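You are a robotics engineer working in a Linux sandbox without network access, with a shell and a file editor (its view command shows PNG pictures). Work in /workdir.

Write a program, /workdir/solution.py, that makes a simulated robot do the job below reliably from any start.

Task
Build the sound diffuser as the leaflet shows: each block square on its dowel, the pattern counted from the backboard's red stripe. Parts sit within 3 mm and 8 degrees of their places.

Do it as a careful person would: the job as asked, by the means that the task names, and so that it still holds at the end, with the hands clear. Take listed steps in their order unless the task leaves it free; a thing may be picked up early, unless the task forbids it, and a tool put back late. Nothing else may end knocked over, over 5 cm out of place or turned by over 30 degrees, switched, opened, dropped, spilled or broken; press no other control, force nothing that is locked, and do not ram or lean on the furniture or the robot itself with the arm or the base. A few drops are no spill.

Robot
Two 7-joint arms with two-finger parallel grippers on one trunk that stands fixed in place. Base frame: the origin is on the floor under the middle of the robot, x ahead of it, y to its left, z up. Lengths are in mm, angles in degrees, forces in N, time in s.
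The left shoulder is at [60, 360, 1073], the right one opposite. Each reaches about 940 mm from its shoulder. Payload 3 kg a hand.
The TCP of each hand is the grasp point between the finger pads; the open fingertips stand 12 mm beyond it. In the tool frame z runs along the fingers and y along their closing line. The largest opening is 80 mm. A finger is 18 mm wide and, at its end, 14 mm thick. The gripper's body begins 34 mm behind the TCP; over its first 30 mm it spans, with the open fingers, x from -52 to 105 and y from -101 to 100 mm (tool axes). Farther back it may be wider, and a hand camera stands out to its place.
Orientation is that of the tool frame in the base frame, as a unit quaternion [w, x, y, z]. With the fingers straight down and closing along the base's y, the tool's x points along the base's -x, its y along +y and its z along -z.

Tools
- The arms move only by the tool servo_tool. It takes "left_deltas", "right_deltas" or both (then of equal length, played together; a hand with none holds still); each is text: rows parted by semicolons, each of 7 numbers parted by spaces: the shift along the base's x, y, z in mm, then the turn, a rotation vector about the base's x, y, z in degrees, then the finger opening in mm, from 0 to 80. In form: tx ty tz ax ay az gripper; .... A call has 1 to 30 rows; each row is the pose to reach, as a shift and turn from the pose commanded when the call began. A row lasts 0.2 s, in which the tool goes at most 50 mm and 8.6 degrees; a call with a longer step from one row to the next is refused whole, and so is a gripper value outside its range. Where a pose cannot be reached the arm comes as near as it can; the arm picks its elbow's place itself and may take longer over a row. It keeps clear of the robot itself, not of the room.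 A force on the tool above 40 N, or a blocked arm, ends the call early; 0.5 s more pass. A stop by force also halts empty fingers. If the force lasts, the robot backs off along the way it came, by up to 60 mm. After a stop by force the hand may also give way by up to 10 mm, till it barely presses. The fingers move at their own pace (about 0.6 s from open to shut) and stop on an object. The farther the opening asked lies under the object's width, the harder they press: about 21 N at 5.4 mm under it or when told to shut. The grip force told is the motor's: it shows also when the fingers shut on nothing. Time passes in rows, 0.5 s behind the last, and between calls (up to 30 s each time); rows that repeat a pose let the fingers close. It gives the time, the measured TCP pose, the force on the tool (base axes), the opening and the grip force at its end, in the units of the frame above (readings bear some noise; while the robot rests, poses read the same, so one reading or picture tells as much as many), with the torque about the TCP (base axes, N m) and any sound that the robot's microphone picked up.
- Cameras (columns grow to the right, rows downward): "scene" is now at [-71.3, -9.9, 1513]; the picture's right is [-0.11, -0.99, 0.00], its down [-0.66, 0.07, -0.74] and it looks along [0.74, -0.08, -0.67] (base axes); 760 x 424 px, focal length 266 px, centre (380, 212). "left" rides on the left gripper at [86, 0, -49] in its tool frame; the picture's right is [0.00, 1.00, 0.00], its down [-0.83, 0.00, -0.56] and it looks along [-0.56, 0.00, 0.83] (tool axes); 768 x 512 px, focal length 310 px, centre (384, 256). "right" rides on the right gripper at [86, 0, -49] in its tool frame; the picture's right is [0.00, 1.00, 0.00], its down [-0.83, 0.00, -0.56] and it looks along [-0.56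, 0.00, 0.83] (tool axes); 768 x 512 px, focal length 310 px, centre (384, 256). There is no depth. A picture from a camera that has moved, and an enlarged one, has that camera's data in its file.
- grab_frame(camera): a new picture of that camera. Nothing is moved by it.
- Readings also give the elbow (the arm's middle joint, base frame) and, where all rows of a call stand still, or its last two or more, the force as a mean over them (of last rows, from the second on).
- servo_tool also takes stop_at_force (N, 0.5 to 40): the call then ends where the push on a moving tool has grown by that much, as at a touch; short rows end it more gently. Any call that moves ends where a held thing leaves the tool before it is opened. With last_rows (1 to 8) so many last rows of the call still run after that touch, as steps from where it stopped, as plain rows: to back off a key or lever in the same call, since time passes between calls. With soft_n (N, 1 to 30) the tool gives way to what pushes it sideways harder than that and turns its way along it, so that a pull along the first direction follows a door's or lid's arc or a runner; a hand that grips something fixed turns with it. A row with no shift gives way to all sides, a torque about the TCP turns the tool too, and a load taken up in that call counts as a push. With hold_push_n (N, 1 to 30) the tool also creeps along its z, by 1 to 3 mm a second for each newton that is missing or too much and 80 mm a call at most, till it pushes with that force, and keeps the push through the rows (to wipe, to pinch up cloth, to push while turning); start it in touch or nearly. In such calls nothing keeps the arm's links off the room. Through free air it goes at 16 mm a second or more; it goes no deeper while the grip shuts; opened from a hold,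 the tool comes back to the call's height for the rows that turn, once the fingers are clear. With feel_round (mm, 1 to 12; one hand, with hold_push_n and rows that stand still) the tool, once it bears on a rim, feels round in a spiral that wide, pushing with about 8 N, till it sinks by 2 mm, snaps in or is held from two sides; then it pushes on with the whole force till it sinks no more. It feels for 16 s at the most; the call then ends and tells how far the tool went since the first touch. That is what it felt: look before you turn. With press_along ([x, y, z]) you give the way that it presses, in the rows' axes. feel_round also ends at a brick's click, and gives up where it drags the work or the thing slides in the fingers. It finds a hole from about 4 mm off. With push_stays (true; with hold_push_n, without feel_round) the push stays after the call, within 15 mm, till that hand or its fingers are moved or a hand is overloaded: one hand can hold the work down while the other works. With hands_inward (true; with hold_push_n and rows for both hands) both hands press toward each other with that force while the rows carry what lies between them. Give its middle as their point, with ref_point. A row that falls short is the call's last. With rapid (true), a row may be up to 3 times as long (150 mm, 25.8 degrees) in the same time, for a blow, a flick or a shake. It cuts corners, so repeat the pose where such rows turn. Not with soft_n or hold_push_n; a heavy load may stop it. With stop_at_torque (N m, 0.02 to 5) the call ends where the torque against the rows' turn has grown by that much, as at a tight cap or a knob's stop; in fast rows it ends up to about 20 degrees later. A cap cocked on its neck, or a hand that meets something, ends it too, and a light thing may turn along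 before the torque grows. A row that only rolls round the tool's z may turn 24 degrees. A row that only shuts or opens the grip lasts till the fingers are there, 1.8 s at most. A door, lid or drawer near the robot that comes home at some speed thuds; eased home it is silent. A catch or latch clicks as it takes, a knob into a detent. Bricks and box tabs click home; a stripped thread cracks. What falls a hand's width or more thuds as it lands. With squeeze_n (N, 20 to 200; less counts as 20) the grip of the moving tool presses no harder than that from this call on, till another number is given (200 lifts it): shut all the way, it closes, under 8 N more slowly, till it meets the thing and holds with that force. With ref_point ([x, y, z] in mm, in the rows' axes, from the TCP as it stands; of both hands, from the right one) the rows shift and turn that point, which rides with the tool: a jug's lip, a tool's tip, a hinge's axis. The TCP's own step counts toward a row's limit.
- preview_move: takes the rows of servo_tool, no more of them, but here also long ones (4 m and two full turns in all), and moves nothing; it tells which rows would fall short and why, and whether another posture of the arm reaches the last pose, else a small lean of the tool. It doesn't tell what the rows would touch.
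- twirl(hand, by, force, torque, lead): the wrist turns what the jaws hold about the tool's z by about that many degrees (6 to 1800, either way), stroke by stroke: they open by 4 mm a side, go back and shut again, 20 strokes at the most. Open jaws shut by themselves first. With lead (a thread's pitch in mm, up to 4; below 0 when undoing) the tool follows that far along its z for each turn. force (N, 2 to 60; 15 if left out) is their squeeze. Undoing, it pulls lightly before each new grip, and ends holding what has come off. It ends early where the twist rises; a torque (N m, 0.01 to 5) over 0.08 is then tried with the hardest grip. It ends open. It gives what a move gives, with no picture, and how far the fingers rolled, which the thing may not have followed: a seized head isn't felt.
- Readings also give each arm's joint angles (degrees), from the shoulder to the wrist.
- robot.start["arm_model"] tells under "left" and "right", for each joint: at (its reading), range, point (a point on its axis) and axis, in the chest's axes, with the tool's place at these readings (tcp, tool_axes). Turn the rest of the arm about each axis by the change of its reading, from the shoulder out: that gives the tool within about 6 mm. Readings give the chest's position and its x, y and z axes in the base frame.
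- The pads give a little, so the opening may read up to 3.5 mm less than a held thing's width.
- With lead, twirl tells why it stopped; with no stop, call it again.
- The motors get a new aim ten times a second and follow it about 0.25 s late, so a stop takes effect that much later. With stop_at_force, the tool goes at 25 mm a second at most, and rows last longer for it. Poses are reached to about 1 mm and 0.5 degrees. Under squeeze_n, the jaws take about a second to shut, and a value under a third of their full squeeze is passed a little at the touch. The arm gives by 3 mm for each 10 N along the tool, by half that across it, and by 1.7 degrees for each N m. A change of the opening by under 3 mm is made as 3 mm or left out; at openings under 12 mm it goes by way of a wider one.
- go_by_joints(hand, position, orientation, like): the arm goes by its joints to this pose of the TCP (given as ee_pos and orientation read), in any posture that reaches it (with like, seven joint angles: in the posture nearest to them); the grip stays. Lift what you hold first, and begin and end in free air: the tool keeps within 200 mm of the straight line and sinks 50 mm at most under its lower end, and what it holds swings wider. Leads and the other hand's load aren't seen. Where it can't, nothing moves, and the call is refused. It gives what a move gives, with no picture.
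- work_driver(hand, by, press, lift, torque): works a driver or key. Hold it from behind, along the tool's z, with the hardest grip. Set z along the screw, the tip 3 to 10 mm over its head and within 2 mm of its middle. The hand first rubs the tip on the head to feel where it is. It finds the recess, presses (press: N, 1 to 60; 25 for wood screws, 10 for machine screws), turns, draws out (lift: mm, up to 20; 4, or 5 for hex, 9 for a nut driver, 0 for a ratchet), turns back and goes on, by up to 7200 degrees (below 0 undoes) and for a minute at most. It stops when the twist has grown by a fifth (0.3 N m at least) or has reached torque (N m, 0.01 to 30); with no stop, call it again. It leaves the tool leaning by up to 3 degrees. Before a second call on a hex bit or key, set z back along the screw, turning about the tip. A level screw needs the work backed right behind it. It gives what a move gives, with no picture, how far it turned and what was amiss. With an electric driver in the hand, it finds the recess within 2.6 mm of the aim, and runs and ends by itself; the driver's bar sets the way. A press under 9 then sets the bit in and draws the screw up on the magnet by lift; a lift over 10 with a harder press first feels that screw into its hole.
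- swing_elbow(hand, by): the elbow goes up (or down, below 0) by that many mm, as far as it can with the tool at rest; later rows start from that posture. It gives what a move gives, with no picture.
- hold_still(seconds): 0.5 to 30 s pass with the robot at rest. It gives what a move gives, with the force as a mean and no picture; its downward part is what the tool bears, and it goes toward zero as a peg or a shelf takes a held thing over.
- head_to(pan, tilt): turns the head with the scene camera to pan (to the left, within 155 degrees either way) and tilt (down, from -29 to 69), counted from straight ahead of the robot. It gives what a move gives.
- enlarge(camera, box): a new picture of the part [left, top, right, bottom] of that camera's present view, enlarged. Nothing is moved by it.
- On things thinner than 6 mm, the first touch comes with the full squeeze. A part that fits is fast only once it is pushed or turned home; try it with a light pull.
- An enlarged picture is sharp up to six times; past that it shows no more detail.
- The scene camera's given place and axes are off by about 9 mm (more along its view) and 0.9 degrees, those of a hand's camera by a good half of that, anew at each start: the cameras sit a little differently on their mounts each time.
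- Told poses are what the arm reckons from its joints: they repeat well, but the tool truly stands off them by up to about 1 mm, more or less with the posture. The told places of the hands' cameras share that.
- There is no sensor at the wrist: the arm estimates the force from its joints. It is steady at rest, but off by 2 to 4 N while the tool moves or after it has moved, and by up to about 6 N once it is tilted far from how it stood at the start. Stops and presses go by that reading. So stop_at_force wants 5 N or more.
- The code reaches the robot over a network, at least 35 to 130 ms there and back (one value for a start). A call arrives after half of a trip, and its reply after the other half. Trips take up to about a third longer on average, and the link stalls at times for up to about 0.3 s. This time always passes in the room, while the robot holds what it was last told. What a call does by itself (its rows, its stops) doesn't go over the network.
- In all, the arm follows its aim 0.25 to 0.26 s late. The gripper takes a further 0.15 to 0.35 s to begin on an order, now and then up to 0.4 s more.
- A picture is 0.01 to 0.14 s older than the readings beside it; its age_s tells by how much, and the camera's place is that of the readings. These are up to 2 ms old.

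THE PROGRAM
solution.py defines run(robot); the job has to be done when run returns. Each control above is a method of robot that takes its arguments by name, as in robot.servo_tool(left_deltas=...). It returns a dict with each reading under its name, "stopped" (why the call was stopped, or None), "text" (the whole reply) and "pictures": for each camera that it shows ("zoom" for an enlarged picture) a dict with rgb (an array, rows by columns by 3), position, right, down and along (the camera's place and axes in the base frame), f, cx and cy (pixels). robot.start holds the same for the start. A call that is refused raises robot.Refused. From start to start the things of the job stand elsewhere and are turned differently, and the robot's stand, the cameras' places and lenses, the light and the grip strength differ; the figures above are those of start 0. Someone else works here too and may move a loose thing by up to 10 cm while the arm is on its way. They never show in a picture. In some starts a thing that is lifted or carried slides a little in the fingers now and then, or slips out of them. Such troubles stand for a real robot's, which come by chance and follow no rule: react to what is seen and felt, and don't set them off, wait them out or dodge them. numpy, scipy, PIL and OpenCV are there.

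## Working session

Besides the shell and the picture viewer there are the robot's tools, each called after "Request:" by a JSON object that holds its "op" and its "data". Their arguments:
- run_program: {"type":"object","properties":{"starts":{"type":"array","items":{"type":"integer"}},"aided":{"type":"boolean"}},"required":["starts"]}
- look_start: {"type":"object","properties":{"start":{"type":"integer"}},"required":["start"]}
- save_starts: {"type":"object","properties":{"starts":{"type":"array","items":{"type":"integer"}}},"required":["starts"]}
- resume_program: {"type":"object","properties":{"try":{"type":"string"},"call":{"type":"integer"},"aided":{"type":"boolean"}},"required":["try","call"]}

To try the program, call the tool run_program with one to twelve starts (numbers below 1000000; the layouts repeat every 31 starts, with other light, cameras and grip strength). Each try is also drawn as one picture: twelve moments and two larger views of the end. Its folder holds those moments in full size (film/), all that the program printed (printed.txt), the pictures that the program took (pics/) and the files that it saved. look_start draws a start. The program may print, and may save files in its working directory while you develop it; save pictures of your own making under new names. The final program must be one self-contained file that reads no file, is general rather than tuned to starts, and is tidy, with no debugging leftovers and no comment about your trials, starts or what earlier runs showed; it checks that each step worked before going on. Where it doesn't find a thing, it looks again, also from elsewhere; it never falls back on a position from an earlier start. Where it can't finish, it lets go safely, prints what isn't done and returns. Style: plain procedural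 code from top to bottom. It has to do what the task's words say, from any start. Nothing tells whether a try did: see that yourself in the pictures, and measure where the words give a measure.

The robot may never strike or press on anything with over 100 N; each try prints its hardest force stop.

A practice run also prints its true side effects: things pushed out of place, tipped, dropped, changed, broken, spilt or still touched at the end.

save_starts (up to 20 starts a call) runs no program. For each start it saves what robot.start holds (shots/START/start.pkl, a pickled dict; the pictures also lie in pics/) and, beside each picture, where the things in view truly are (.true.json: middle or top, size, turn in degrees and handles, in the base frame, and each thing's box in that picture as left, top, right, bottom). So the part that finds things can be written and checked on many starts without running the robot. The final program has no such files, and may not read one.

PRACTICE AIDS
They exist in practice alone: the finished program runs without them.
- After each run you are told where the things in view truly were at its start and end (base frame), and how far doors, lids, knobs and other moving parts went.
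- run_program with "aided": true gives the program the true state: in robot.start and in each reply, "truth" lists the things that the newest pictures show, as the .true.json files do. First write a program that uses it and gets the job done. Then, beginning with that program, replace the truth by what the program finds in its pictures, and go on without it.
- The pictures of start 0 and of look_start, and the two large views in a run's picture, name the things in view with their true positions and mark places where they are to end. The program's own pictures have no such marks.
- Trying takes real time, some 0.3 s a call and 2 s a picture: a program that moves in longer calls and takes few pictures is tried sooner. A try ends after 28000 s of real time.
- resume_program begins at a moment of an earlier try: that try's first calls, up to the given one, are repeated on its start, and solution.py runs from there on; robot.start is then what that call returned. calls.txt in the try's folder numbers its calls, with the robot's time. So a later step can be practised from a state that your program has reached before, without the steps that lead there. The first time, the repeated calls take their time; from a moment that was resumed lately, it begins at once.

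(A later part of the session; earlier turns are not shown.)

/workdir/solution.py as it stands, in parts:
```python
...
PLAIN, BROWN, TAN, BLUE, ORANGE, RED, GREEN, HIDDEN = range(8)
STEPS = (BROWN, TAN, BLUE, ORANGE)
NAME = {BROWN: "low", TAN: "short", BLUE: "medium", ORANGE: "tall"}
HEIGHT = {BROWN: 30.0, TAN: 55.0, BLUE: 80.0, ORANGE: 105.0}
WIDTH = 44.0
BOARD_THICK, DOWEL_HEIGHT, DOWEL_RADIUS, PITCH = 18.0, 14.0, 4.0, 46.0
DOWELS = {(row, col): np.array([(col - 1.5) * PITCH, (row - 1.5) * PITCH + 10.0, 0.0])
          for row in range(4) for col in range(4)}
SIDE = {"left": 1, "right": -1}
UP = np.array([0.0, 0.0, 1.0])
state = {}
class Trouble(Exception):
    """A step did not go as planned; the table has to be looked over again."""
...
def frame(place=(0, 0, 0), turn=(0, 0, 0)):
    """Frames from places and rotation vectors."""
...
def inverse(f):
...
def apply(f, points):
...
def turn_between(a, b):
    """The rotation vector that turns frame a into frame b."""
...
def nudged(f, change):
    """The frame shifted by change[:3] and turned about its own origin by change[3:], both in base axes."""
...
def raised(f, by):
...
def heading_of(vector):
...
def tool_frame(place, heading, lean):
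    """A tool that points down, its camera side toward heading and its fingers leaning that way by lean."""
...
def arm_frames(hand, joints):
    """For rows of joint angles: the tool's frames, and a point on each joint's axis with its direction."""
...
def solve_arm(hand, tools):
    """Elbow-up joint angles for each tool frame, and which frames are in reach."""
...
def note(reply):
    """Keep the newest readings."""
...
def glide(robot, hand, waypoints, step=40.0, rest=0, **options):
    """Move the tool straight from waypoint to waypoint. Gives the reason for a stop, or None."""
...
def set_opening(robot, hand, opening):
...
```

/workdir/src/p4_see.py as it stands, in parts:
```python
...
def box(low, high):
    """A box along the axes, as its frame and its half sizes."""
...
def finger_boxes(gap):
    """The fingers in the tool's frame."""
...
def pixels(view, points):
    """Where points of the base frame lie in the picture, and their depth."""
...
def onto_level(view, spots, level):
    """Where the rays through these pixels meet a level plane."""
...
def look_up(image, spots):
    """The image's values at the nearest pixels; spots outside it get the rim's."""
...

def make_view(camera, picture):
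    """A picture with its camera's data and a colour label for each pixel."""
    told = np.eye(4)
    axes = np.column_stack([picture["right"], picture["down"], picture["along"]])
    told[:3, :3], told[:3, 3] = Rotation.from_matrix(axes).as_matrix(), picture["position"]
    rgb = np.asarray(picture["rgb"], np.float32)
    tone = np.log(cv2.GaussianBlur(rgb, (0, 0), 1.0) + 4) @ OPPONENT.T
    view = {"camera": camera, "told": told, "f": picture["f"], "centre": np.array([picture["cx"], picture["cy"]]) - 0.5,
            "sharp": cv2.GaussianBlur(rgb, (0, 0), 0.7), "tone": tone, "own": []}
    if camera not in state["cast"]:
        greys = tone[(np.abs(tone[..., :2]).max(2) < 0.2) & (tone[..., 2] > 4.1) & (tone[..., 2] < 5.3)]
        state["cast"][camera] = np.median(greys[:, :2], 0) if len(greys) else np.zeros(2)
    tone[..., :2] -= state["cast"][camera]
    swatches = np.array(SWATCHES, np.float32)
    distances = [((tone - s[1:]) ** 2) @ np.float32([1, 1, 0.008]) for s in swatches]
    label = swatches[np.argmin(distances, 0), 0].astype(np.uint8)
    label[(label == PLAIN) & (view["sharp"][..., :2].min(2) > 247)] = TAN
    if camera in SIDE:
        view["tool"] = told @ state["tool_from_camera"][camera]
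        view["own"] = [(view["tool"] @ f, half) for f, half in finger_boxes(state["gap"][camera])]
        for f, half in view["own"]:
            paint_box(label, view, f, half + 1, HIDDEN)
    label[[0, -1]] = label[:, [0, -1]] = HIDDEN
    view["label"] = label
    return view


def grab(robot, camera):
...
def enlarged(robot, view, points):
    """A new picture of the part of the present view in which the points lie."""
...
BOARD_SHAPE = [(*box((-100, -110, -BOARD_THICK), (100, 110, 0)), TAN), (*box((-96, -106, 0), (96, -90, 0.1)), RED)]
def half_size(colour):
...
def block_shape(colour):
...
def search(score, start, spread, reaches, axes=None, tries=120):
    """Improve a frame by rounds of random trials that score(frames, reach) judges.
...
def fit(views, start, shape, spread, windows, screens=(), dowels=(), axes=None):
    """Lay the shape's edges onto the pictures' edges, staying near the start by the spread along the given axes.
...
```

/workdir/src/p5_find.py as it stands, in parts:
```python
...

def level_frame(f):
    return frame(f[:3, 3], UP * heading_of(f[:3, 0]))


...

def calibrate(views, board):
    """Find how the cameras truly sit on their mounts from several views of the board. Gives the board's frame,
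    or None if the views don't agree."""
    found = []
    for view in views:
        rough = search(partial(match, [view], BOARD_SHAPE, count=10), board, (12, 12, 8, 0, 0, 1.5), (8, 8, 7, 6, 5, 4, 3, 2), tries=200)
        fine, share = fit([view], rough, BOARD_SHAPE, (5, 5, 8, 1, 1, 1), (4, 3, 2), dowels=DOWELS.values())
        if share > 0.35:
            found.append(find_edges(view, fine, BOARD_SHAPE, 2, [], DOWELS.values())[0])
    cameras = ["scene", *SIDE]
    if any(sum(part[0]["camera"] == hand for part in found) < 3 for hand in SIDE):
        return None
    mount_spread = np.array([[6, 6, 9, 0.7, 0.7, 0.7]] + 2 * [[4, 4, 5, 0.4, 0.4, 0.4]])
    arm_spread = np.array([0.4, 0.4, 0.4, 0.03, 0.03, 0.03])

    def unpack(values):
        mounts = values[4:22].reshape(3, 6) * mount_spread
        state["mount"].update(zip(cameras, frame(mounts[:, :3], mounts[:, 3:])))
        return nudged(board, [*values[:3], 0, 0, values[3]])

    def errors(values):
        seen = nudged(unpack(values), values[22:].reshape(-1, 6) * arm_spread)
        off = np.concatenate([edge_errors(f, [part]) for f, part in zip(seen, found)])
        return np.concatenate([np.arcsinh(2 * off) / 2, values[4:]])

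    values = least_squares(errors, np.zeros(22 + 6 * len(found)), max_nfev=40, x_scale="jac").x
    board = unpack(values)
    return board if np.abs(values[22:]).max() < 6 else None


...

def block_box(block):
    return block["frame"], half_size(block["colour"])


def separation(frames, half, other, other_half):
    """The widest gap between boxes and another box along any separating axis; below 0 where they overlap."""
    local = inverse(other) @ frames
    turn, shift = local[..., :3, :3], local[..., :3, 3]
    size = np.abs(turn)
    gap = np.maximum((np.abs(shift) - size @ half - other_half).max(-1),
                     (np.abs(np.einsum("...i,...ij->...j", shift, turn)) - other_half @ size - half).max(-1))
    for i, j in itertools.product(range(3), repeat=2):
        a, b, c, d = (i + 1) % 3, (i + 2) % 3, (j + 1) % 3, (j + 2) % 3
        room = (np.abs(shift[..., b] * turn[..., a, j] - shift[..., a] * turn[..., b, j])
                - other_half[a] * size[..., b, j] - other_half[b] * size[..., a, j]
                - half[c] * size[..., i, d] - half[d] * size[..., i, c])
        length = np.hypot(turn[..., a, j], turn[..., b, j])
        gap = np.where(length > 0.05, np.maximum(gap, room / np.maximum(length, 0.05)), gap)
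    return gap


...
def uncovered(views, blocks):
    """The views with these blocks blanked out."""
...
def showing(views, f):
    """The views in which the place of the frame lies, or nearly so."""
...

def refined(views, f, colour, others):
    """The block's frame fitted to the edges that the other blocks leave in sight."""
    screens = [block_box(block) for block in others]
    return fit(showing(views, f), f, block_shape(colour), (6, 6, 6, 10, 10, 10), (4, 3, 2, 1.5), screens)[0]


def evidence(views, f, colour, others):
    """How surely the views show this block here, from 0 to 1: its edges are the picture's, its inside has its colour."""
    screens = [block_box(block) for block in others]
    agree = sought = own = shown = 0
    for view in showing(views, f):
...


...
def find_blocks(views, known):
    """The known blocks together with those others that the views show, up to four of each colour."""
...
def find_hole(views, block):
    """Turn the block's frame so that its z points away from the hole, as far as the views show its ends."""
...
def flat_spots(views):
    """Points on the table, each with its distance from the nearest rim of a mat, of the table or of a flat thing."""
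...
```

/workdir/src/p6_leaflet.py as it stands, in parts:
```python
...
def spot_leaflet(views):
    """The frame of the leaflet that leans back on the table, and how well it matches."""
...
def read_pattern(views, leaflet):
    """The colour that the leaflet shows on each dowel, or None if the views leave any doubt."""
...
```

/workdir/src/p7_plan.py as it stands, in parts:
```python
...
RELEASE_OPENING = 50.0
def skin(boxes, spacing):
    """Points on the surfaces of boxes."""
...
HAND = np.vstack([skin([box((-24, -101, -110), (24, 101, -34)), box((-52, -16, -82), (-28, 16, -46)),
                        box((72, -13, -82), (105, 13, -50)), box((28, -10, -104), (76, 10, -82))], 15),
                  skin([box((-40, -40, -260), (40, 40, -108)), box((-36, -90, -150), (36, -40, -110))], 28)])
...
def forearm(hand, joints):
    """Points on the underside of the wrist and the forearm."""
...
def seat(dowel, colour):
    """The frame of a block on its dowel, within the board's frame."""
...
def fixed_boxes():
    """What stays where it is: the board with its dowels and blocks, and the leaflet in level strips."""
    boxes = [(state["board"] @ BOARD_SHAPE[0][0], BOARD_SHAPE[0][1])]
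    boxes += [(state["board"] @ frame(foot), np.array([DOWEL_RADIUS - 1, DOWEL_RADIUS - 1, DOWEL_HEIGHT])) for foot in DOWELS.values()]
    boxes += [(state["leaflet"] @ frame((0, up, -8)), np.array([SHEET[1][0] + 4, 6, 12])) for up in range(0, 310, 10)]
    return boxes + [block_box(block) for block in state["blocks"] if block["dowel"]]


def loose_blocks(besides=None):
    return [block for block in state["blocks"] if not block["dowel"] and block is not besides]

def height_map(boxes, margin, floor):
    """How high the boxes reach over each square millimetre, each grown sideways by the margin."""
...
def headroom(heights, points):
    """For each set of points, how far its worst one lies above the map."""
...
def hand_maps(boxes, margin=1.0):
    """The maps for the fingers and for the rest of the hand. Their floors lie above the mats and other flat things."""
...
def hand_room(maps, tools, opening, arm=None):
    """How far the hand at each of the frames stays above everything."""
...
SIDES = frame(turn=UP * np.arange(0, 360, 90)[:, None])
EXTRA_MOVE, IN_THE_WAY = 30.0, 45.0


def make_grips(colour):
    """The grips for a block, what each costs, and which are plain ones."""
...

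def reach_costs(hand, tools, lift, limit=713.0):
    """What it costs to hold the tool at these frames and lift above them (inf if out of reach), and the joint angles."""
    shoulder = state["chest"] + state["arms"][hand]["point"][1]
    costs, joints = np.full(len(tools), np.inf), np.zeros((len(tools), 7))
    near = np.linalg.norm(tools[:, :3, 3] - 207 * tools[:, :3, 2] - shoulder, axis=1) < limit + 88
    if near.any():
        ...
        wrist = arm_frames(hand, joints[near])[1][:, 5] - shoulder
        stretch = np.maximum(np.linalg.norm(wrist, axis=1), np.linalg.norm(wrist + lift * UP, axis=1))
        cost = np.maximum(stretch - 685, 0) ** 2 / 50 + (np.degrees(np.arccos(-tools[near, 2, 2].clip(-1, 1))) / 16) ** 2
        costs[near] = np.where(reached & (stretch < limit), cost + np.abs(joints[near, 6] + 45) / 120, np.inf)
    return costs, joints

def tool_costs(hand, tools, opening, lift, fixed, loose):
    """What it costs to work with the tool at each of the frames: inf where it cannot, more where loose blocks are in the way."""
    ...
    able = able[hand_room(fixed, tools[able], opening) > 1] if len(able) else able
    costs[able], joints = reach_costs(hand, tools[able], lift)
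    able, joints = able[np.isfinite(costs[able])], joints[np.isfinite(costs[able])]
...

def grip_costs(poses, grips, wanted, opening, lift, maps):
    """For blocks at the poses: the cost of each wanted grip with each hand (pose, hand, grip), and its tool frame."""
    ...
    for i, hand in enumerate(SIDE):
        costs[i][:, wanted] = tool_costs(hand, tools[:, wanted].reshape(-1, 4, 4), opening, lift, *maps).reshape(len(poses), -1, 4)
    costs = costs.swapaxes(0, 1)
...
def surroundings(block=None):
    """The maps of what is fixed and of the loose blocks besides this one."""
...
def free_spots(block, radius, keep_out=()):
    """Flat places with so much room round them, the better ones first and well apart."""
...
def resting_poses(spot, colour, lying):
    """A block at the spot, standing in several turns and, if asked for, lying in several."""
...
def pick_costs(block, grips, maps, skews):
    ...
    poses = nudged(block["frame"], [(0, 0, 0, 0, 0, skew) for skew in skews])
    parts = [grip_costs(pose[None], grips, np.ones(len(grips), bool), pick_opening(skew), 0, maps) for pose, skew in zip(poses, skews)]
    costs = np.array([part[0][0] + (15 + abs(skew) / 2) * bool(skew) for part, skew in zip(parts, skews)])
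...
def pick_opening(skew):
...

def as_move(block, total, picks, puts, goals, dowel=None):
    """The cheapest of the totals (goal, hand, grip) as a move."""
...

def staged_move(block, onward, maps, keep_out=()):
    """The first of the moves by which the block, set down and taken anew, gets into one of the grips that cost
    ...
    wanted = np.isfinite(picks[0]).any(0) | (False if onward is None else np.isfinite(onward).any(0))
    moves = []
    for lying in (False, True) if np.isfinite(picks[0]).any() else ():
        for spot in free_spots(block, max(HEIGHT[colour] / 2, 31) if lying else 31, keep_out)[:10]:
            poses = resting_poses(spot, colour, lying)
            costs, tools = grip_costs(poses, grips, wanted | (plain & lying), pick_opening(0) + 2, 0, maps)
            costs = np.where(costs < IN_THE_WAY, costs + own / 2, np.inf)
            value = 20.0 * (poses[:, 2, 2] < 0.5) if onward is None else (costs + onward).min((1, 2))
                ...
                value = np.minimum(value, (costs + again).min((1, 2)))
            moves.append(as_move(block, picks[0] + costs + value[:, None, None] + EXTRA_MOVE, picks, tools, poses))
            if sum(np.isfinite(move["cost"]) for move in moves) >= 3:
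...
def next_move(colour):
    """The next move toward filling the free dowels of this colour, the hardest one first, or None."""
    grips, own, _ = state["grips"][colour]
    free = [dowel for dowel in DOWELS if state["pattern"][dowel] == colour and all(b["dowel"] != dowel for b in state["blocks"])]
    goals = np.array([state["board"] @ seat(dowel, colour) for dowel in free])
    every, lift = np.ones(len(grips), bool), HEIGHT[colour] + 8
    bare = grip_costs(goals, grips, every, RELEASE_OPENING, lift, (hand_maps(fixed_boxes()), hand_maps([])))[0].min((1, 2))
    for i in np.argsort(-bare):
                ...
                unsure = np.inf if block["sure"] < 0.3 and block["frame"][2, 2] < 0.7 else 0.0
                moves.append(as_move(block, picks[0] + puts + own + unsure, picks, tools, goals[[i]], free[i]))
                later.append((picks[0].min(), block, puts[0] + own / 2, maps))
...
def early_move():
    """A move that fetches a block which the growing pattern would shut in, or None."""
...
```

```bash
cd /workdir && python - <<'E'
p=open('src/p7_plan.py').read()
p=p.replace('''        cost = np.maximum(stretch - 685, 0) ** 2 / 50 + (np.degrees(np.arccos(-tools[near, 2, 2].clip(-1, 1))) / 16) ** 2
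''','''        lean = np.degrees(np.arccos(-tools[near, 2, 2].clip(-1, 1)))
        cost = np.maximum(stretch - 685, 0) ** 2 / 50 + (lean / 16) ** 2 + np.maximum(lean - 45, 0) ** 2 / 12
''')
p=p.replace('def reach_costs(hand, tools, lift, limit=713.0):','def reach_costs(hand, tools):').replace('at these frames and lift above them','at these frames and to lift it from there')
p=p.replace('< limit + 88','< FULL_STRETCH + 88').replace('(stretch < limit)','(stretch < FULL_STRETCH)').replace('wrist + lift * UP','wrist + 100 * UP')
p=p.replace('EXTRA_MOVE, IN_THE_WAY = 30.0, 45.0','EXTRA_MOVE, IN_THE_WAY = 30.0, 45.0\nFULL_STRETCH = 713.0')
p=p.replace('opening, lift, fixed, loose','opening, fixed, loose').replace('tools[able], lift)','tools[able])').replace('wanted, opening, lift, maps','wanted, opening, maps').replace('opening, lift, *maps','opening, *maps')
p=p.replace('pick_opening(skew), 0, maps','pick_opening(skew), maps').replace('pick_opening(0) + 2, 0, maps','pick_opening(0) + 2, maps').replace('RELEASE_OPENING, lift, ','RELEASE_OPENING, ')
p=p.replace('every, lift = np.ones(len(grips), bool), HEIGHT[colour] + 8','every = np.ones(len(grips), bool)')
p=p.replace('costs = np.where(costs < IN_THE_WAY, costs + own / 2, np.inf)','costs = costs + own / 2')
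p=p.replace('''    maps, keep_out''','''    maps, keep_out''')
p=p.replace('''grip_costs(poses, grips, wanted | (plain & lying), pick_opening(0) + 2, maps)''','''grip_costs(poses, grips, wanted | (plain & lying), pick_opening(0) + 2, (everything, everything))''')
p=p.replace('''    moves = []
    for lying in''','''    everything, moves = tuple(map(np.maximum, *maps)), []
    for lying in''')
old=p[p.index('def as_move('):p.index('def staged_move(')]
p=p.replace(old,'''def as_move(block, total, picks, puts, dowel=None):
    """The cheapest of the totals (goal, hand, grip) as a move."""
    goal, hand, grip = np.unravel_index(total.argmin(), total.shape)
    take, skew, put = picks[1][hand, grip], picks[2][hand, grip], puts[goal, hand, grip]
    hold = inverse(nudged(block["frame"], (0, 0, 0, 0, 0, skew))) @ take
    return {"cost": total.min(), "block": block, "hand": list(SIDE)[hand], "take": take, "skew": skew, "grip": hold,
            "put": put, "goal": put @ inverse(hold), "dowel": dowel}


''')
p=p.replace('picks, tools, poses))','picks, tools))').replace('picks, tools, goals[[i]], free[i]))','picks, tools, free[i]))')
open('src/p7_plan.py','w').write(p)

p=open('src/p5_find.py').read()
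old=p[p.index('def level_frame('):p.index('def calibrate(')]
p=p.replace(old,'''def placed_blocks():
    return [block for block in state["blocks"] if block["dowel"]]


def loose_blocks(besides=None):
    return [block for block in state["blocks"] if not block["dowel"] and block is not besides]


def block_box(block):
    return block["frame"], half_size(block["colour"])


def board_shape():
    """The board with the blocks that are on it."""
    return BOARD_SHAPE + [(block["seat"], half_size(block["colour"]), block["colour"]) for block in placed_blocks()]


def free_dowels():
    return [dowel for dowel in DOWELS if all(block["dowel"] != dowel for block in placed_blocks())]


def set_board(f):
    state["board"] = f
    for block in placed_blocks():
        block["frame"] = f @ block["seat"]


def spot_board(views):
    """The board's rough frame, found by its red stripe, or None."""
    level = state["table"] + BOARD_THICK
    seeds = np.vstack([onto_level(view, np.argwhere(view["label"] == RED)[:, ::-1], level) for view in views])
    seeds = np.unique((seeds[(seeds[:, 0] > 300) & (seeds[:, 0] < 1100) & (np.abs(seeds[:, 1]) < 700)] / 12).round(), axis=0) * 12
    if not len(seeds):
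        return None
    seeds[:, 2] = level
    frames = (frame(seeds[:, None], UP * np.arange(0, 360, 5)[:, None]) @ frame((0, 98, 0))).reshape(-1, 4, 4)
    marks = [((x, -98, 0), RED) for x in range(-90, 91, 12)] + [(DOWELS[dowel] + (10, 10, 0), TAN) for dowel in free_dowels()]
    marks += [(place[:3, 3] + UP * half[2], colour) for place, half, colour in board_shape()[2:]]
    points, colours = apply(frames, [point for point, _ in marks]), [colour for _, colour in marks]
    seen = np.mean([look_up(view["label"], pixels(view, points)[0]) == colours for view in views], 0)
    votes = np.sqrt(seen).mean(1)
    best = search(partial(match, views, board_shape(), count=8), frames[votes.argmax()], (10, 10, 4, 0, 0, 4), (8, 8, 7, 6, 5, 4, 3))
    return best if (seen[votes.argmax()] > 0).mean() > 0.6 else None


def fit_board(views, start, spread, screens):
    """The board's frame fitted to the views, and the share of its edges that agree."""
    return fit(views, start, board_shape(), spread, (4, 3, 2, 1.5), screens, [DOWELS[dowel] for dowel in free_dowels()])


''')
p=p.replace('''def block_box(block):
    return block["frame"], half_size(block["colour"])


def separation''','def separation')
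old=p[p.index('def refined('):p.index('def evidence(')]
p=p.replace(old,'''def levelled(f):
    """The frame set exactly level if it nearly is, and whether it is."""
    axis = f[:3, np.abs(f[2, :3]).argmax()]
    tip = np.degrees(np.cross(axis * np.sign(axis[2]), UP))
    is_level = np.linalg.norm(tip) < 3.5
    return nudged(f, (0, 0, 0, *(tip * is_level))), is_level


def refined(views, f, colour, others):
    """The block's frame fitted to the edges that the other blocks leave in sight."""
    views, screens = showing(views, f), [block_box(block) for block in others]
    if not views:
        return f
    f, is_level = levelled(fit(views, f, block_shape(colour), (6, 6, 6, 10, 10, 10), (4, 3, 2), screens)[0])
    tip = 0.01 if is_level else 5
    return fit(views, f, block_shape(colour), (4, 4, 4, tip, tip, 5), (2, 1.5), screens)[0]


''')
open('src/p5_find.py','w').write(p)
p=open('src/p7_plan.py').read()
old=p[p.index('def loose_blocks('):p.index('def height_map(')]
p=p.replace(old,'')
p=p.replace('[block_box(block) for block in state["blocks"] if block["dowel"]]','[block_box(block) for block in placed_blocks()]')
p=p.replace('''[dowel for dowel in DOWELS if state["pattern"][dowel] == colour and all(b["dowel"] != dowel for b in state["blocks"])]''','''[dowel for dowel in free_dowels() if state["pattern"][dowel] == colour]''')
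p=p.replace('''    boxes = [(state["board"] @ BOARD_SHAPE''','''    if state["board"] is None:
        return []
    boxes = [(state["board"] @ BOARD_SHAPE''')
open('src/p7_plan.py','w').write(p)
E
cat > src/p8_work.py <<'E'

# ---------------------------------------------------------------- taking and placing

TOUCH = 9.0
RETRY_OFFSETS = ((0, 0), (0, 0), (1.5, 0), (-1.5, 0), (0, 1.5), (0, -1.5), (1.5, 1.5), (-1.5, -1.5), (1.5, -1.5), (-1.5, 1.5))


def move_or_fail(robot, hand, waypoints, **options):
    stopped = glide(robot, hand, waypoints, **options)
    if stopped:
        raise Trouble("the %s arm was stopped: %s" % (hand, stopped))


def travel(robot, hand, goal, floor=0.0):
    """Rise as far as needed to pass over everything and above floor, and go to the goal or to a place straight above it."""
    joints, reached = solve_arm(hand, goal[None])
    if not reached[0]:
        raise Trouble("the %s arm cannot reach %s" % (hand, goal[:3, 3].round()))
    path = np.linspace(state["joints"][hand], joints[0], 160)
    tools, load = arm_frames(hand, path)[0], state["load"]
    carried = finger_boxes(80) + ([(inverse(load["grip"]), half_size(load["block"]["colour"]))] if load else [])
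    points = np.hstack([apply(tools, np.vstack([HAND, skin(carried, 15)])), forearm(hand, path)])
    boxes = fixed_boxes() + [block_box(block) for block in loose_blocks(load and load["block"])]
    lacking = 16 - headroom(height_map(boxes, 25, max(floor, state["table"] + 20)), points)
    cruise = np.where(lacking > 0, tools[:, 2, 3] + lacking, 0).max()
    tools[0], tools[-1] = state["aim"][hand], goal
    tools[:, 2, 3] = np.maximum(tools[:, 2, 3], cruise)
    steps = np.maximum(np.linalg.norm(np.diff(tools[:, :3, 3], axis=0), axis=1) / 32,
                       np.linalg.norm(turn_between(tools[:-1], tools[1:]), axis=1) / 6.8)
    rows = np.flatnonzero(np.diff(np.cumsum(steps).astype(int)))
    move_or_fail(robot, hand, [tools[0], tools[0], *tools[rows + 1], tools[-1]])


def settle(robot, hand, goal):
    """Make a small move, and repeat it until the tool's reading agrees."""
    for _ in range(3):
        tool = state["tool"][hand]
        miss = np.concatenate([goal[:3, 3] - tool[:3, 3], turn_between(tool, goal)])
        if np.abs(miss[:3]).max() < 0.5 and np.abs(miss[3:]).max() < 0.3:
            return True
        move_or_fail(robot, hand, [nudged(state["aim"][hand], miss)], step=6.0, rest=1)
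    return np.linalg.norm(goal[:3, 3] - state["tool"][hand][:3, 3]) < 2


def lower(robot, hand, goal, step=5.0):
    """Line up over the goal and feel the way down to it. Gives how far above it the tool came to rest."""
    above = state["aim"][hand][2, 3] - goal[2, 3]
    if above > 40:
        goal_line = [raised(goal, above), goal]
    else:
        goal_line = [goal]
    stopped = glide(robot, hand, goal_line, step=step, stop_at_force=TOUCH)
    return max(state["tool"][hand][2, 3] - goal[2, 3], 0.0) if stopped else 0.0


def backed_off(tool, by):
    """The tool drawn back upward without shifting along its closing line."""
    way = UP - tool[2, 1] * tool[:3, 1]
    return nudged(tool, (*(by * way / np.linalg.norm(way)), 0, 0, 0))


def is_holding(hand):
    return WIDTH - 5 < state["gap"][hand] < WIDTH + 16


def check_block(robot, hand, block):
    """Look at a loose block from close by and correct its frame."""
    views, others = [grab(robot, hand)], [other for other in state["blocks"] if other is not block]
    f = refined(views, block["frame"], block["colour"], others)
    if evidence(views, f, block["colour"], others) < 0.3 or np.linalg.norm(f[:3, 3] - block["frame"][:3, 3]) > 10:
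        raise Trouble("the %s block is not where it was" % NAME[block["colour"]])
    block["frame"] = f
    find_hole(views, block)
    if block["frame"] is not f:
        raise Trouble("the %s block has its hole at the other end" % NAME[block["colour"]])


def take(robot, move):
    hand, block = move["hand"], move["block"]

    def grasp():
        return nudged(block["frame"], (0, 0, 0, 0, 0, move["skew"])) @ move["grip"]

    state["opening"][hand] = pick_opening(move["skew"])
    travel(robot, hand, backed_off(grasp(), 70))
    for above in (36, 0):
        check_block(robot, hand, block)
        settle(robot, hand, backed_off(grasp(), 36)) if not above else None
        if lower(robot, hand, backed_off(grasp(), above)) > 3:
            raise Trouble("the hand touched something on its way to the %s block" % NAME[block["colour"]])
    set_opening(robot, hand, 0.0)
    if not is_holding(hand):
        raise Trouble("the fingers missed the %s block" % NAME[block["colour"]])
    unturned = state["gap"][hand] > WIDTH + 2
    state["load"] = {"hand": hand, "block": block, "grip": inverse(block["frame"]) @ state["tool"][hand] if unturned else move["grip"]}
    move_or_fail(robot, hand, [backed_off(state["aim"][hand], 30)], step=10.0)


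def check_load(robot):
    """Look how the block sits in the fingers. Gives the view and the block's box."""
    load = state["load"]
    hand, colour = load["hand"], load["block"]["colour"]
    view = grab(robot, hand)
    if not is_holding(hand):
        raise Trouble("the %s block slipped out of the fingers" % NAME[colour])
    shape, tool, expected = block_shape(colour), view["tool"], view["tool"] @ inverse(load["grip"])
    fits = []
    for spread in (None, (6, 0.5, 6, 1, 8, 1), (9, 2, 9, 10, 15, 10)):
        start = expected if spread is None else search(partial(match, [view], shape, count=5), expected, spread, (6, 5, 4, 3, 2, 1.5), tool, 300)
        fits.append(fit([view], start, shape, (4, 1, 4, 0.7, 4, 0.7), (3, 2, 1.2, 1), axes=tool))
        if fits[-1][1] > 0.6:
            break
    f, share = max(fits, key=lambda pair: pair[1])
    if share < 0.3:
        raise Trouble("it is unclear how the %s block sits in the fingers" % NAME[colour])
    load["grip"] = inverse(f) @ tool
    return view, (f, half_size(colour))


def let_go(robot, opening):
    load = state["load"]
    hand = load["hand"]
    load["block"]["frame"] = levelled(state["tool"][hand] @ inverse(load["grip"]))[0]
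    load["block"]["judged"] = state["load"] = None
    set_opening(robot, hand, opening)
    move_or_fail(robot, hand, [backed_off(state["aim"][hand], 25)], step=8.0)
    move_or_fail(robot, hand, [raised(state["aim"][hand], 30)], step=15.0)


def set_down(robot, goal):
    """Set the held block down at a free spot. Gives whether the spot was free."""
    load = state["load"]
    hand = load["hand"]
    travel(robot, hand, raised(goal @ load["grip"], 30))
    check_load(robot)
    if lower(robot, hand, raised(goal @ load["grip"], 14)) > 3:
        return False
    if not lower(robot, hand, raised(goal @ load["grip"], -12), step=3.0):
        return False
    let_go(robot, max(state["gap"][hand] + 10, 56.0))
    return True


def set_aside(robot):
    """Set the held block down wherever its present grip allows."""
    load = state["load"]
    block, fixed, loose = load["block"], *surroundings(load["block"])
    everything = tuple(map(np.maximum, fixed, loose))
    options = []
    for lying in (False, True):
        for spot in free_spots(block, max(HEIGHT[block["colour"]] / 2, 31) if lying else 31)[:10]:
            poses = (resting_poses(spot, block["colour"], lying)[:, None] @ SIDES).reshape(-1, 4, 4)
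            costs = tool_costs(load["hand"], poses @ load["grip"], 58.0, everything, everything) + 20 * (poses[:, 2, 2] < 0.5)
            options.append((costs.min() + len(options), poses[costs.argmin()]))
    for cost, pose in sorted(options, key=lambda option: option[0])[:4]:
        if np.isfinite(cost) and set_down(robot, pose):
            return
    raise Trouble("there is no free spot for the %s block" % NAME[block["colour"]])


def check_board(view, screens):
    """Correct the board's frame by a view from close by."""
    board, share = fit_board([view], state["board"], (2, 2, 1, 0.1, 0.1, 0.7), screens + [block_box(b) for b in loose_blocks(state["load"] and state["load"]["block"])])
    if share < 0.3:
        raise Trouble("the board is not where it was")
    set_board(frame(board[:3, 3], UP * heading_of(board[:3, 0])))


def note_seating(views, block, dowel, f):
    """Fit a block that should sit on the dowel. It counts as placed if it sits there squarely."""
    others = [other for other in state["blocks"] if other is not block]
    block["frame"] = refined(views, f, block["colour"], others)
    off = inverse(state["board"] @ seat(dowel, block["colour"])) @ block["frame"]
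    turn = heading_of(off[:3, 0])
    square = np.hypot(*off[:2, 3]) < 3 and abs(off[2, 3]) < 6 and off[2, 2] > 0.997 and abs((turn + 45) % 90 - 45) < 4
    block["dowel"] = dowel if square and evidence(views, block["frame"], block["colour"], others) > 0.2 else None
    block["seat"] = seat(dowel, block["colour"]) @ frame(turn=UP * turn)
    set_board(state["board"])


def set_on_dowel(robot, move):
    hand, block, dowel, load = move["hand"], move["block"], move["dowel"], state["load"]
    within = inverse(state["board"]) @ move["goal"]
    beside = [HEIGHT[b["colour"]] for b in placed_blocks() if np.abs(np.subtract(b["dowel"], dowel)).max() == 1]
    hover = max([DOWEL_HEIGHT, *beside]) + 9

    def aim(offset=(0, 0)):
        view, held = check_load(robot)
        check_board(view, [held])
        tool = state["board"] @ frame((*offset, 0)) @ within @ load["grip"]
        if hand_room(hand_maps(fixed_boxes(), 0.0), tool[None], WIDTH)[0] < -2:
            raise Trouble("the %s block has slid too far in the fingers" % NAME[block["colour"]])
        return tool

    travel(robot, hand, raised(move["put"], hover + 10))
    if lower(robot, hand, raised(aim(), hover)) > 3:
        raise Trouble("the hand touched something over the board")
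    for offset in RETRY_OFFSETS:
        tool = aim(offset)
        settle(robot, hand, raised(tool, hover))
        short = lower(robot, hand, raised(tool, DOWEL_HEIGHT + 4))
        if short < 2 and settle(robot, hand, raised(tool, DOWEL_HEIGHT + 4)) and lower(robot, hand, raised(tool, -4), step=3.0) < 9:
            break
        move_or_fail(robot, hand, [raised(tool, hover)], step=12.0)
    else:
        raise Trouble("the %s block does not go onto its dowel" % NAME[block["colour"]])
    let_go(robot, RELEASE_OPENING)
    note_seating([grab(robot, hand)], block, dowel, state["board"] @ within)
    if not block["dowel"]:
        raise Trouble("the %s block does not sit squarely" % NAME[block["colour"]])


def carry_out(robot, move):
    for hand in SIDE:
        if hand != move["hand"]:
            park(robot, hand)
    take(robot, move)
    if move["dowel"]:
        set_on_dowel(robot, move)
    elif not set_down(robot, move["goal"]):
        raise Trouble("the spot for the %s block was not free" % NAME[move["block"]["colour"]])
E
cat > src/p9_run.py <<'E'

# ---------------------------------------------------------------- looking the table over

def park(robot, hand):
    """Take an empty hand to the side, out of the other arm's way and out of the scene camera's sight."""
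    goal = tool_frame((450, SIDE[hand] * 520, 1150), SIDE[hand] * 120, 0)
    if np.linalg.norm(state["tool"][hand][:3, 3] - goal[:3, 3]) > 20:
        travel(robot, hand, goal, state["table"] + 135)
        state["opening"][hand] = 80.0


def scene_views(robot, middle):
    """Enlarged views of the table's three thirds and of the leaflet."""
    whole = grab(robot, "scene")
    parts = [((520, 1000), band, (0, 120)) for band in ((-640, -150), (-250, 250), (150, 640))] + [((940, 1170), (-380, 380), (0, 290))]
    return [enlarged(robot, whole, np.array(list(itertools.product(*part))) + (0, middle, state["table"])) for part in parts]


def hand_views(robot, hand, shift):
    """Views from the hand's side of the table and of the board, all shifted by so much."""
    side, (x, y), views = SIDE[hand], state["board"][:2, 3], []
    state["opening"][hand] = 80.0
    for place, heading, lean in (((640, y + side * 430, 330), 180, 0), ((640, y + side * 110, 300), 180, 0),
                                 ((x - 30, y + side * 50, 190), side * 90, 0), ((x - 10, y, 175), -side * 10, 34),
                                 ((820, y + side * 330, 280), 0, 34)):
        goals = np.array([tool_frame(np.add(place, (shift[0] - back, side * shift[1], state["table"])), heading, lean)
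                          for back in range(0, 200, 20)])
        travel(robot, hand, goals[np.isfinite(reach_costs(hand, goals)[0]).argmax()], state["table"] + 135)
        views.append(grab(robot, hand))
    park(robot, hand)
    return views


def survey(robot, shift):
    """Find the board, the leaflet, the blocks and the free spots anew."""
    for hand in sorted(SIDE, key=lambda hand: state["tool"][hand][2, 3]):
        park(robot, hand)
    note(robot.head_to(pan=shift[1] / 8, tilt=42))
    views = scene_views(robot, 0.0 if state["board"] is None else state["board"][1, 3])
    if state["board"] is None:
        state["board"] = spot_board(views[:3])
        if state["board"] is None:
            raise Trouble("the board is not in sight")
    state["leaflet"] = spot_leaflet(views[3:])[0]
    for hand in SIDE:
        views += hand_views(robot, hand, shift)
    if not state["calibrated"]:
        board = calibrate([views[1]] + views[4:], state["board"])
        if board is None:
            state["board"] = None
            raise Trouble("the views of the board do not agree")
        state.update(calibrated=True, board=board, table=board[2, 3] - BOARD_THICK)
    table_views = views[:3] + views[4:]
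    board, share = fit_board(table_views, state["board"], (3, 3, 0.5, 0.01, 0.01, 1), [])
    if share < 0.5:
        rough = spot_board(table_views)
        board, share = (None, 0.0) if rough is None else fit_board(table_views, rough, (5, 5, 3, 0.01, 0.01, 2), [])
    if share < 0.3:
        raise Trouble("the board is not in sight")
    set_board(board)
    for block in placed_blocks():
        note_seating(table_views, block, block["dowel"], block["frame"])
    for block in loose_blocks():
        block["frame"] = refined(table_views, block["frame"], block["colour"], [b for b in state["blocks"] if b is not block])
    known = [block for block in state["blocks"] if block["dowel"] or
             evidence(table_views, block["frame"], block["colour"], [b for b in state["blocks"] if b is not block]) > 0.6]
    state["blocks"] = find_blocks(table_views, known)
    for block in loose_blocks():
        find_hole(table_views, block)
    state["spots"] = flat_spots(table_views)
    leaflet_views = uncovered(views[3:], state["blocks"])
    state["leaflet"], agreement = spot_leaflet(leaflet_views)
    if state["pattern"] is None and agreement > 0.5:
        state["pattern"] = read_pattern(leaflet_views, state["leaflet"])
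    if state["pattern"] is None:
        raise Trouble("the leaflet cannot be read")


# ---------------------------------------------------------------- the job

def begin(start):
    state.clear()
    state.update(tool={}, joints={}, gap={}, opening=dict.fromkeys(SIDE, 80.0), chest=np.array(start["chest position"], float),
                 arms={hand: {key: np.array(value, float) for key, value in start["arm_model"][hand].items()} for hand in SIDE},
                 cast={}, mount={camera: np.eye(4) for camera in ("scene", *SIDE)}, calibrated=False,
                 table=740.0, board=None, leaflet=None, pattern=None, blocks=[], load=None,
                 grips={colour: make_grips(colour) for colour in STEPS})
    note(start)
    state["aim"] = dict(state["tool"])
    state["tool_from_camera"] = {hand: inverse(told_frame(start["pictures"][hand])) @ state["tool"][hand] for hand in SIDE}


def build(robot):
    """Work through the leaflet's steps in their order."""
    for colour in STEPS:
        for _ in range(24):
            if all(state["pattern"][dowel] != colour for dowel in free_dowels()):
                break
            move = early_move() or next_move(colour)
            if move is None:
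                raise Trouble("no %s block can be brought to its dowel" % NAME[colour])
            carry_out(robot, move)
        else:
            raise Trouble("the %s blocks take too many moves" % NAME[colour])


def free_hands(robot):
    """After trouble: set down what is still held, and lift the hands clear."""
    load = state["load"]
    try:
        if load and is_holding(load["hand"]):
            glide(robot, load["hand"], [raised(state["aim"][load["hand"]], 20)], step=10.0)
            set_aside(robot)
    except Trouble as trouble:
        print("Trouble:", trouble)
    if state["load"] and is_holding(load["hand"]):
        lower(robot, load["hand"], raised(state["aim"][load["hand"]], state["table"] - state["aim"][load["hand"]][2, 3]))
    state["load"] = None
    for hand in SIDE:
        if state["opening"][hand] == 0:
            set_opening(robot, hand, max(state["gap"][hand] + 7, RELEASE_OPENING))
        if state["aim"][hand][2, 3] < state["table"] + 160:
            glide(robot, hand, [raised(state["aim"][hand], 30)], step=10.0)


def run(robot):
    begin(robot.start)
    shifts = itertools.cycle(((0, 0), (-50, 60), (30, -50), (-90, 130)))
    fruitless = most = 0
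    while fruitless < 7:
        try:
            survey(robot, next(shifts))
            if not free_dowels():
                print("The diffuser is built.")
                return
            build(robot)
        except Trouble as trouble:
            print("Trouble:", trouble)
            free_hands(robot)
        fruitless = 0 if len(placed_blocks()) > most else fruitless + 1
        most = max(most, len(placed_blocks()))
    print("Not done: these dowels (row from the stripe, column) have no block:", free_dowels())
E
python - <<'E'
p=open('/workdir/src/p4_see.py').read()
p=p.replace('''def make_view(camera, picture):
    """A picture with its camera's data and a colour label for each pixel."""
    told = np.eye(4)
    axes = np.column_stack([picture["right"], picture["down"], picture["along"]])
    told[:3, :3], told[:3, 3] = Rotation.from_matrix(axes).as_matrix(), picture["position"]
    rgb =''','''def told_frame(picture):
    axes = np.column_stack([picture["right"], picture["down"], picture["along"]])
    return frame(picture["position"], Rotation.from_matrix(axes).as_rotvec(degrees=True))


def make_view(camera, picture):
    """A picture with its camera's data and a colour label for each pixel."""
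    told = told_frame(picture)
    rgb =''')
open('/workdir/src/p4_see.py','w').write(p)
E
cat > src/t_log.py <<'E'


# ======== development tail (not part of the final program)
import pickle, time, copy, traceback
np.set_printoptions(precision=1, suppress=True, linewidth=200)
DEV = {"log": open("log.txt", "w", buffering=1), "n": 0, "truth": None, "snaps": {}, "clock": 0.0, "calls": 0, "say": []}
def L(*a): print("%4d %6.1f" % (DEV["calls"], DEV["clock"]), *a, file=DEV["log"])
_print = print
def print(*a, **k):
    if "file" in k: return _print(*a, **k)
    L("PRINT", *a); DEV["say"].append("%d:%s" % (DEV["calls"], " ".join(map(str, a))[:110]))
def snap(): return copy.deepcopy({k: v for k, v in state.items() if k not in ("grips", "spots")})
class Spy:
    def __init__(s, r): s.r = r; s.start = r.start
    def __getattr__(s, name):
        def call(**k):
            rep = getattr(s.r, name)(**k); DEV["calls"] += 1; DEV["clock"] = rep.get("clock", DEV["clock"])
            if name in ("grab_frame", "enlarge"):
                DEV["n"] += 1; T = rep.get("truth"); DEV["truth"] = T["things"] if isinstance(T, dict) else T
                pic = list(rep["pictures"].values())[0]
                DEV["snaps"][DEV["n"]] = dict(state=snap(), truth=DEV["truth"], cam=k["camera"], call=DEV["calls"], pic={a: b for a, b in pic.items() if a != "rgb"})
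            if rep.get("stopped"): L("   stop:", rep["stopped"][:150])
            if "sound" in rep.get("text", "").lower() or "thud" in rep.get("text", ""): L("   text:", [l for l in rep["text"].split("\n") if "sound" in l.lower() or "thud" in l])
            return rep
        return call
def near_truth(f, name):
    T = [t for t in DEV["truth"] or [] if t["name"].startswith(name)]
    if not T: return ""
    t = min(T, key=lambda t: np.linalg.norm(f[:3, 3] - t["centre"]))
    return "err %s dyaw %.1f tilt %s" % (f[:3, 3] - t["centre"], (heading_of(f[:3, 0]) - t["yaw"] + 45) % 90 - 45, t["tilt"])
def wrap(name, after):
    fn = globals()[name]
    def w(*a, **k):
        t = time.time(); out = fn(*a, **k); after(out, time.time() - t, *a, **k); return out
    globals()[name] = w
def lean_of(f): return int(np.degrees(np.arccos(min(1, -f[2, 2]))))
def _move(m, t, *a):
    if m: L("MOVE", NAME[m["block"]["colour"]], m["hand"], m["block"]["frame"][:3, 3].round(), "->", m["dowel"] or m["goal"][:3, 3].round(), "lean", lean_of(m["take"]), lean_of(m["put"]), "skew", m["skew"], "cost %.0f  %.0fs" % (m["cost"], t), "grip", m["grip"][:3, 3], "gz %.1f" % m["goal"][2, 2])
wrap("next_move", _move); wrap("early_move", _move)
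def _ev(out, t, views, f, colour, others):
    if len(views) == 1: L("  pic", DEV["n"], "evidence %.2f" % out, near_truth(f, NAME[colour]))
wrap("evidence", _ev)
def _fit(out, t, views, start, shape, spread, *a, **k):
    if k.get("axes") is not None: L("  pic", DEV["n"], "held %.2f" % out[1], "shift", (out[0][:3, 3] - start[:3, 3]) @ k["axes"][:3, :3], "turn", turn_between(start, out[0]) @ k["axes"][:3, :3], near_truth(out[0], NAME[shape[0][2]]))
wrap("fit", _fit)
wrap("fit_board", lambda out, t, views, start, *a: L("  pic", DEV["n"], "board %.2f" % out[1], "shift", out[0][:3, 3] - start[:3, 3], "turn %.2f" % turn_between(start, out[0])[2]))
wrap("lower", lambda out, t, robot, hand, goal, **k: L("  lower %.1f" % out, state["tool"][hand][:3, 3] - goal[:3, 3], turn_between(goal, state["tool"][hand])))
def _travel(out, t, robot, hand, goal, *a):
    dq = state["joints"][hand] - solve_arm(hand, state["tool"][hand][None])[0][0]; d = state["tool"][hand][:3, 3] - goal[:3, 3]
    if not a or np.abs(d[:2]).max() > 2: L("  travel", hand, d, "dq", dq.round().astype(int))
wrap("travel", _travel)
wrap("take", lambda out, t, robot, m: L("  gap", state["gap"][m["hand"]]))
def _seat(out, t, views, block, dowel, f):
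    off = inverse(state["board"] @ seat(dowel, block["colour"])) @ block["seat"] if 0 else None
    if len(views) == 1 or not block["dowel"]: L("  seated", dowel, bool(block["dowel"]), "turn %.1f" % ((heading_of(block["seat"][:3, 0]) + 45) % 90 - 45), "off", block["frame"][:3, 3] - f[:3, 3])
wrap("note_seating", _seat)
wrap("survey", lambda out, t, *a: L("SURVEY %.0fs" % t, "pic", DEV["n"], len(state["blocks"]), "blocks, placed", len(placed_blocks()), "board", state["board"][:3, 3], "%.1f" % heading_of(state["board"][:3, 0]), "leaflet", state["leaflet"][:3, 3].round(), "".join(map(str, state["pattern"].values()))))
_run = run
def run(robot):
    t = time.time()
    try: _run(Spy(robot))
    except Exception: L(traceback.format_exc()); DEV["say"].append(traceback.format_exc()[-600:])
    DEV["snaps"][0] = dict(state=snap()); pickle.dump(DEV["snaps"], open("snaps.pkl", "wb"))
    _print("%.0fs sim, %.0fs real, %d placed;" % (DEV["clock"], time.time() - t, len(placed_blocks())), " | ".join(DEV["say"])[-900:])
E
cat > build.sh <<'E'
#!/bin/sh
# usage: build.sh [dev]
cd /workdir; cat src/p[0-9]*.py > solution.py; [ "$1" = dev ] && cat src/t_log.py >> solution.py; python -m py_compile solution.py && wc -l solution.py
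E
chmod +x build.sh; ./build.sh dev; python -m pyflakes solution.py 2>&1 | head
```

```text
1490 solution.py
python3.13: No module named pyflakes
```

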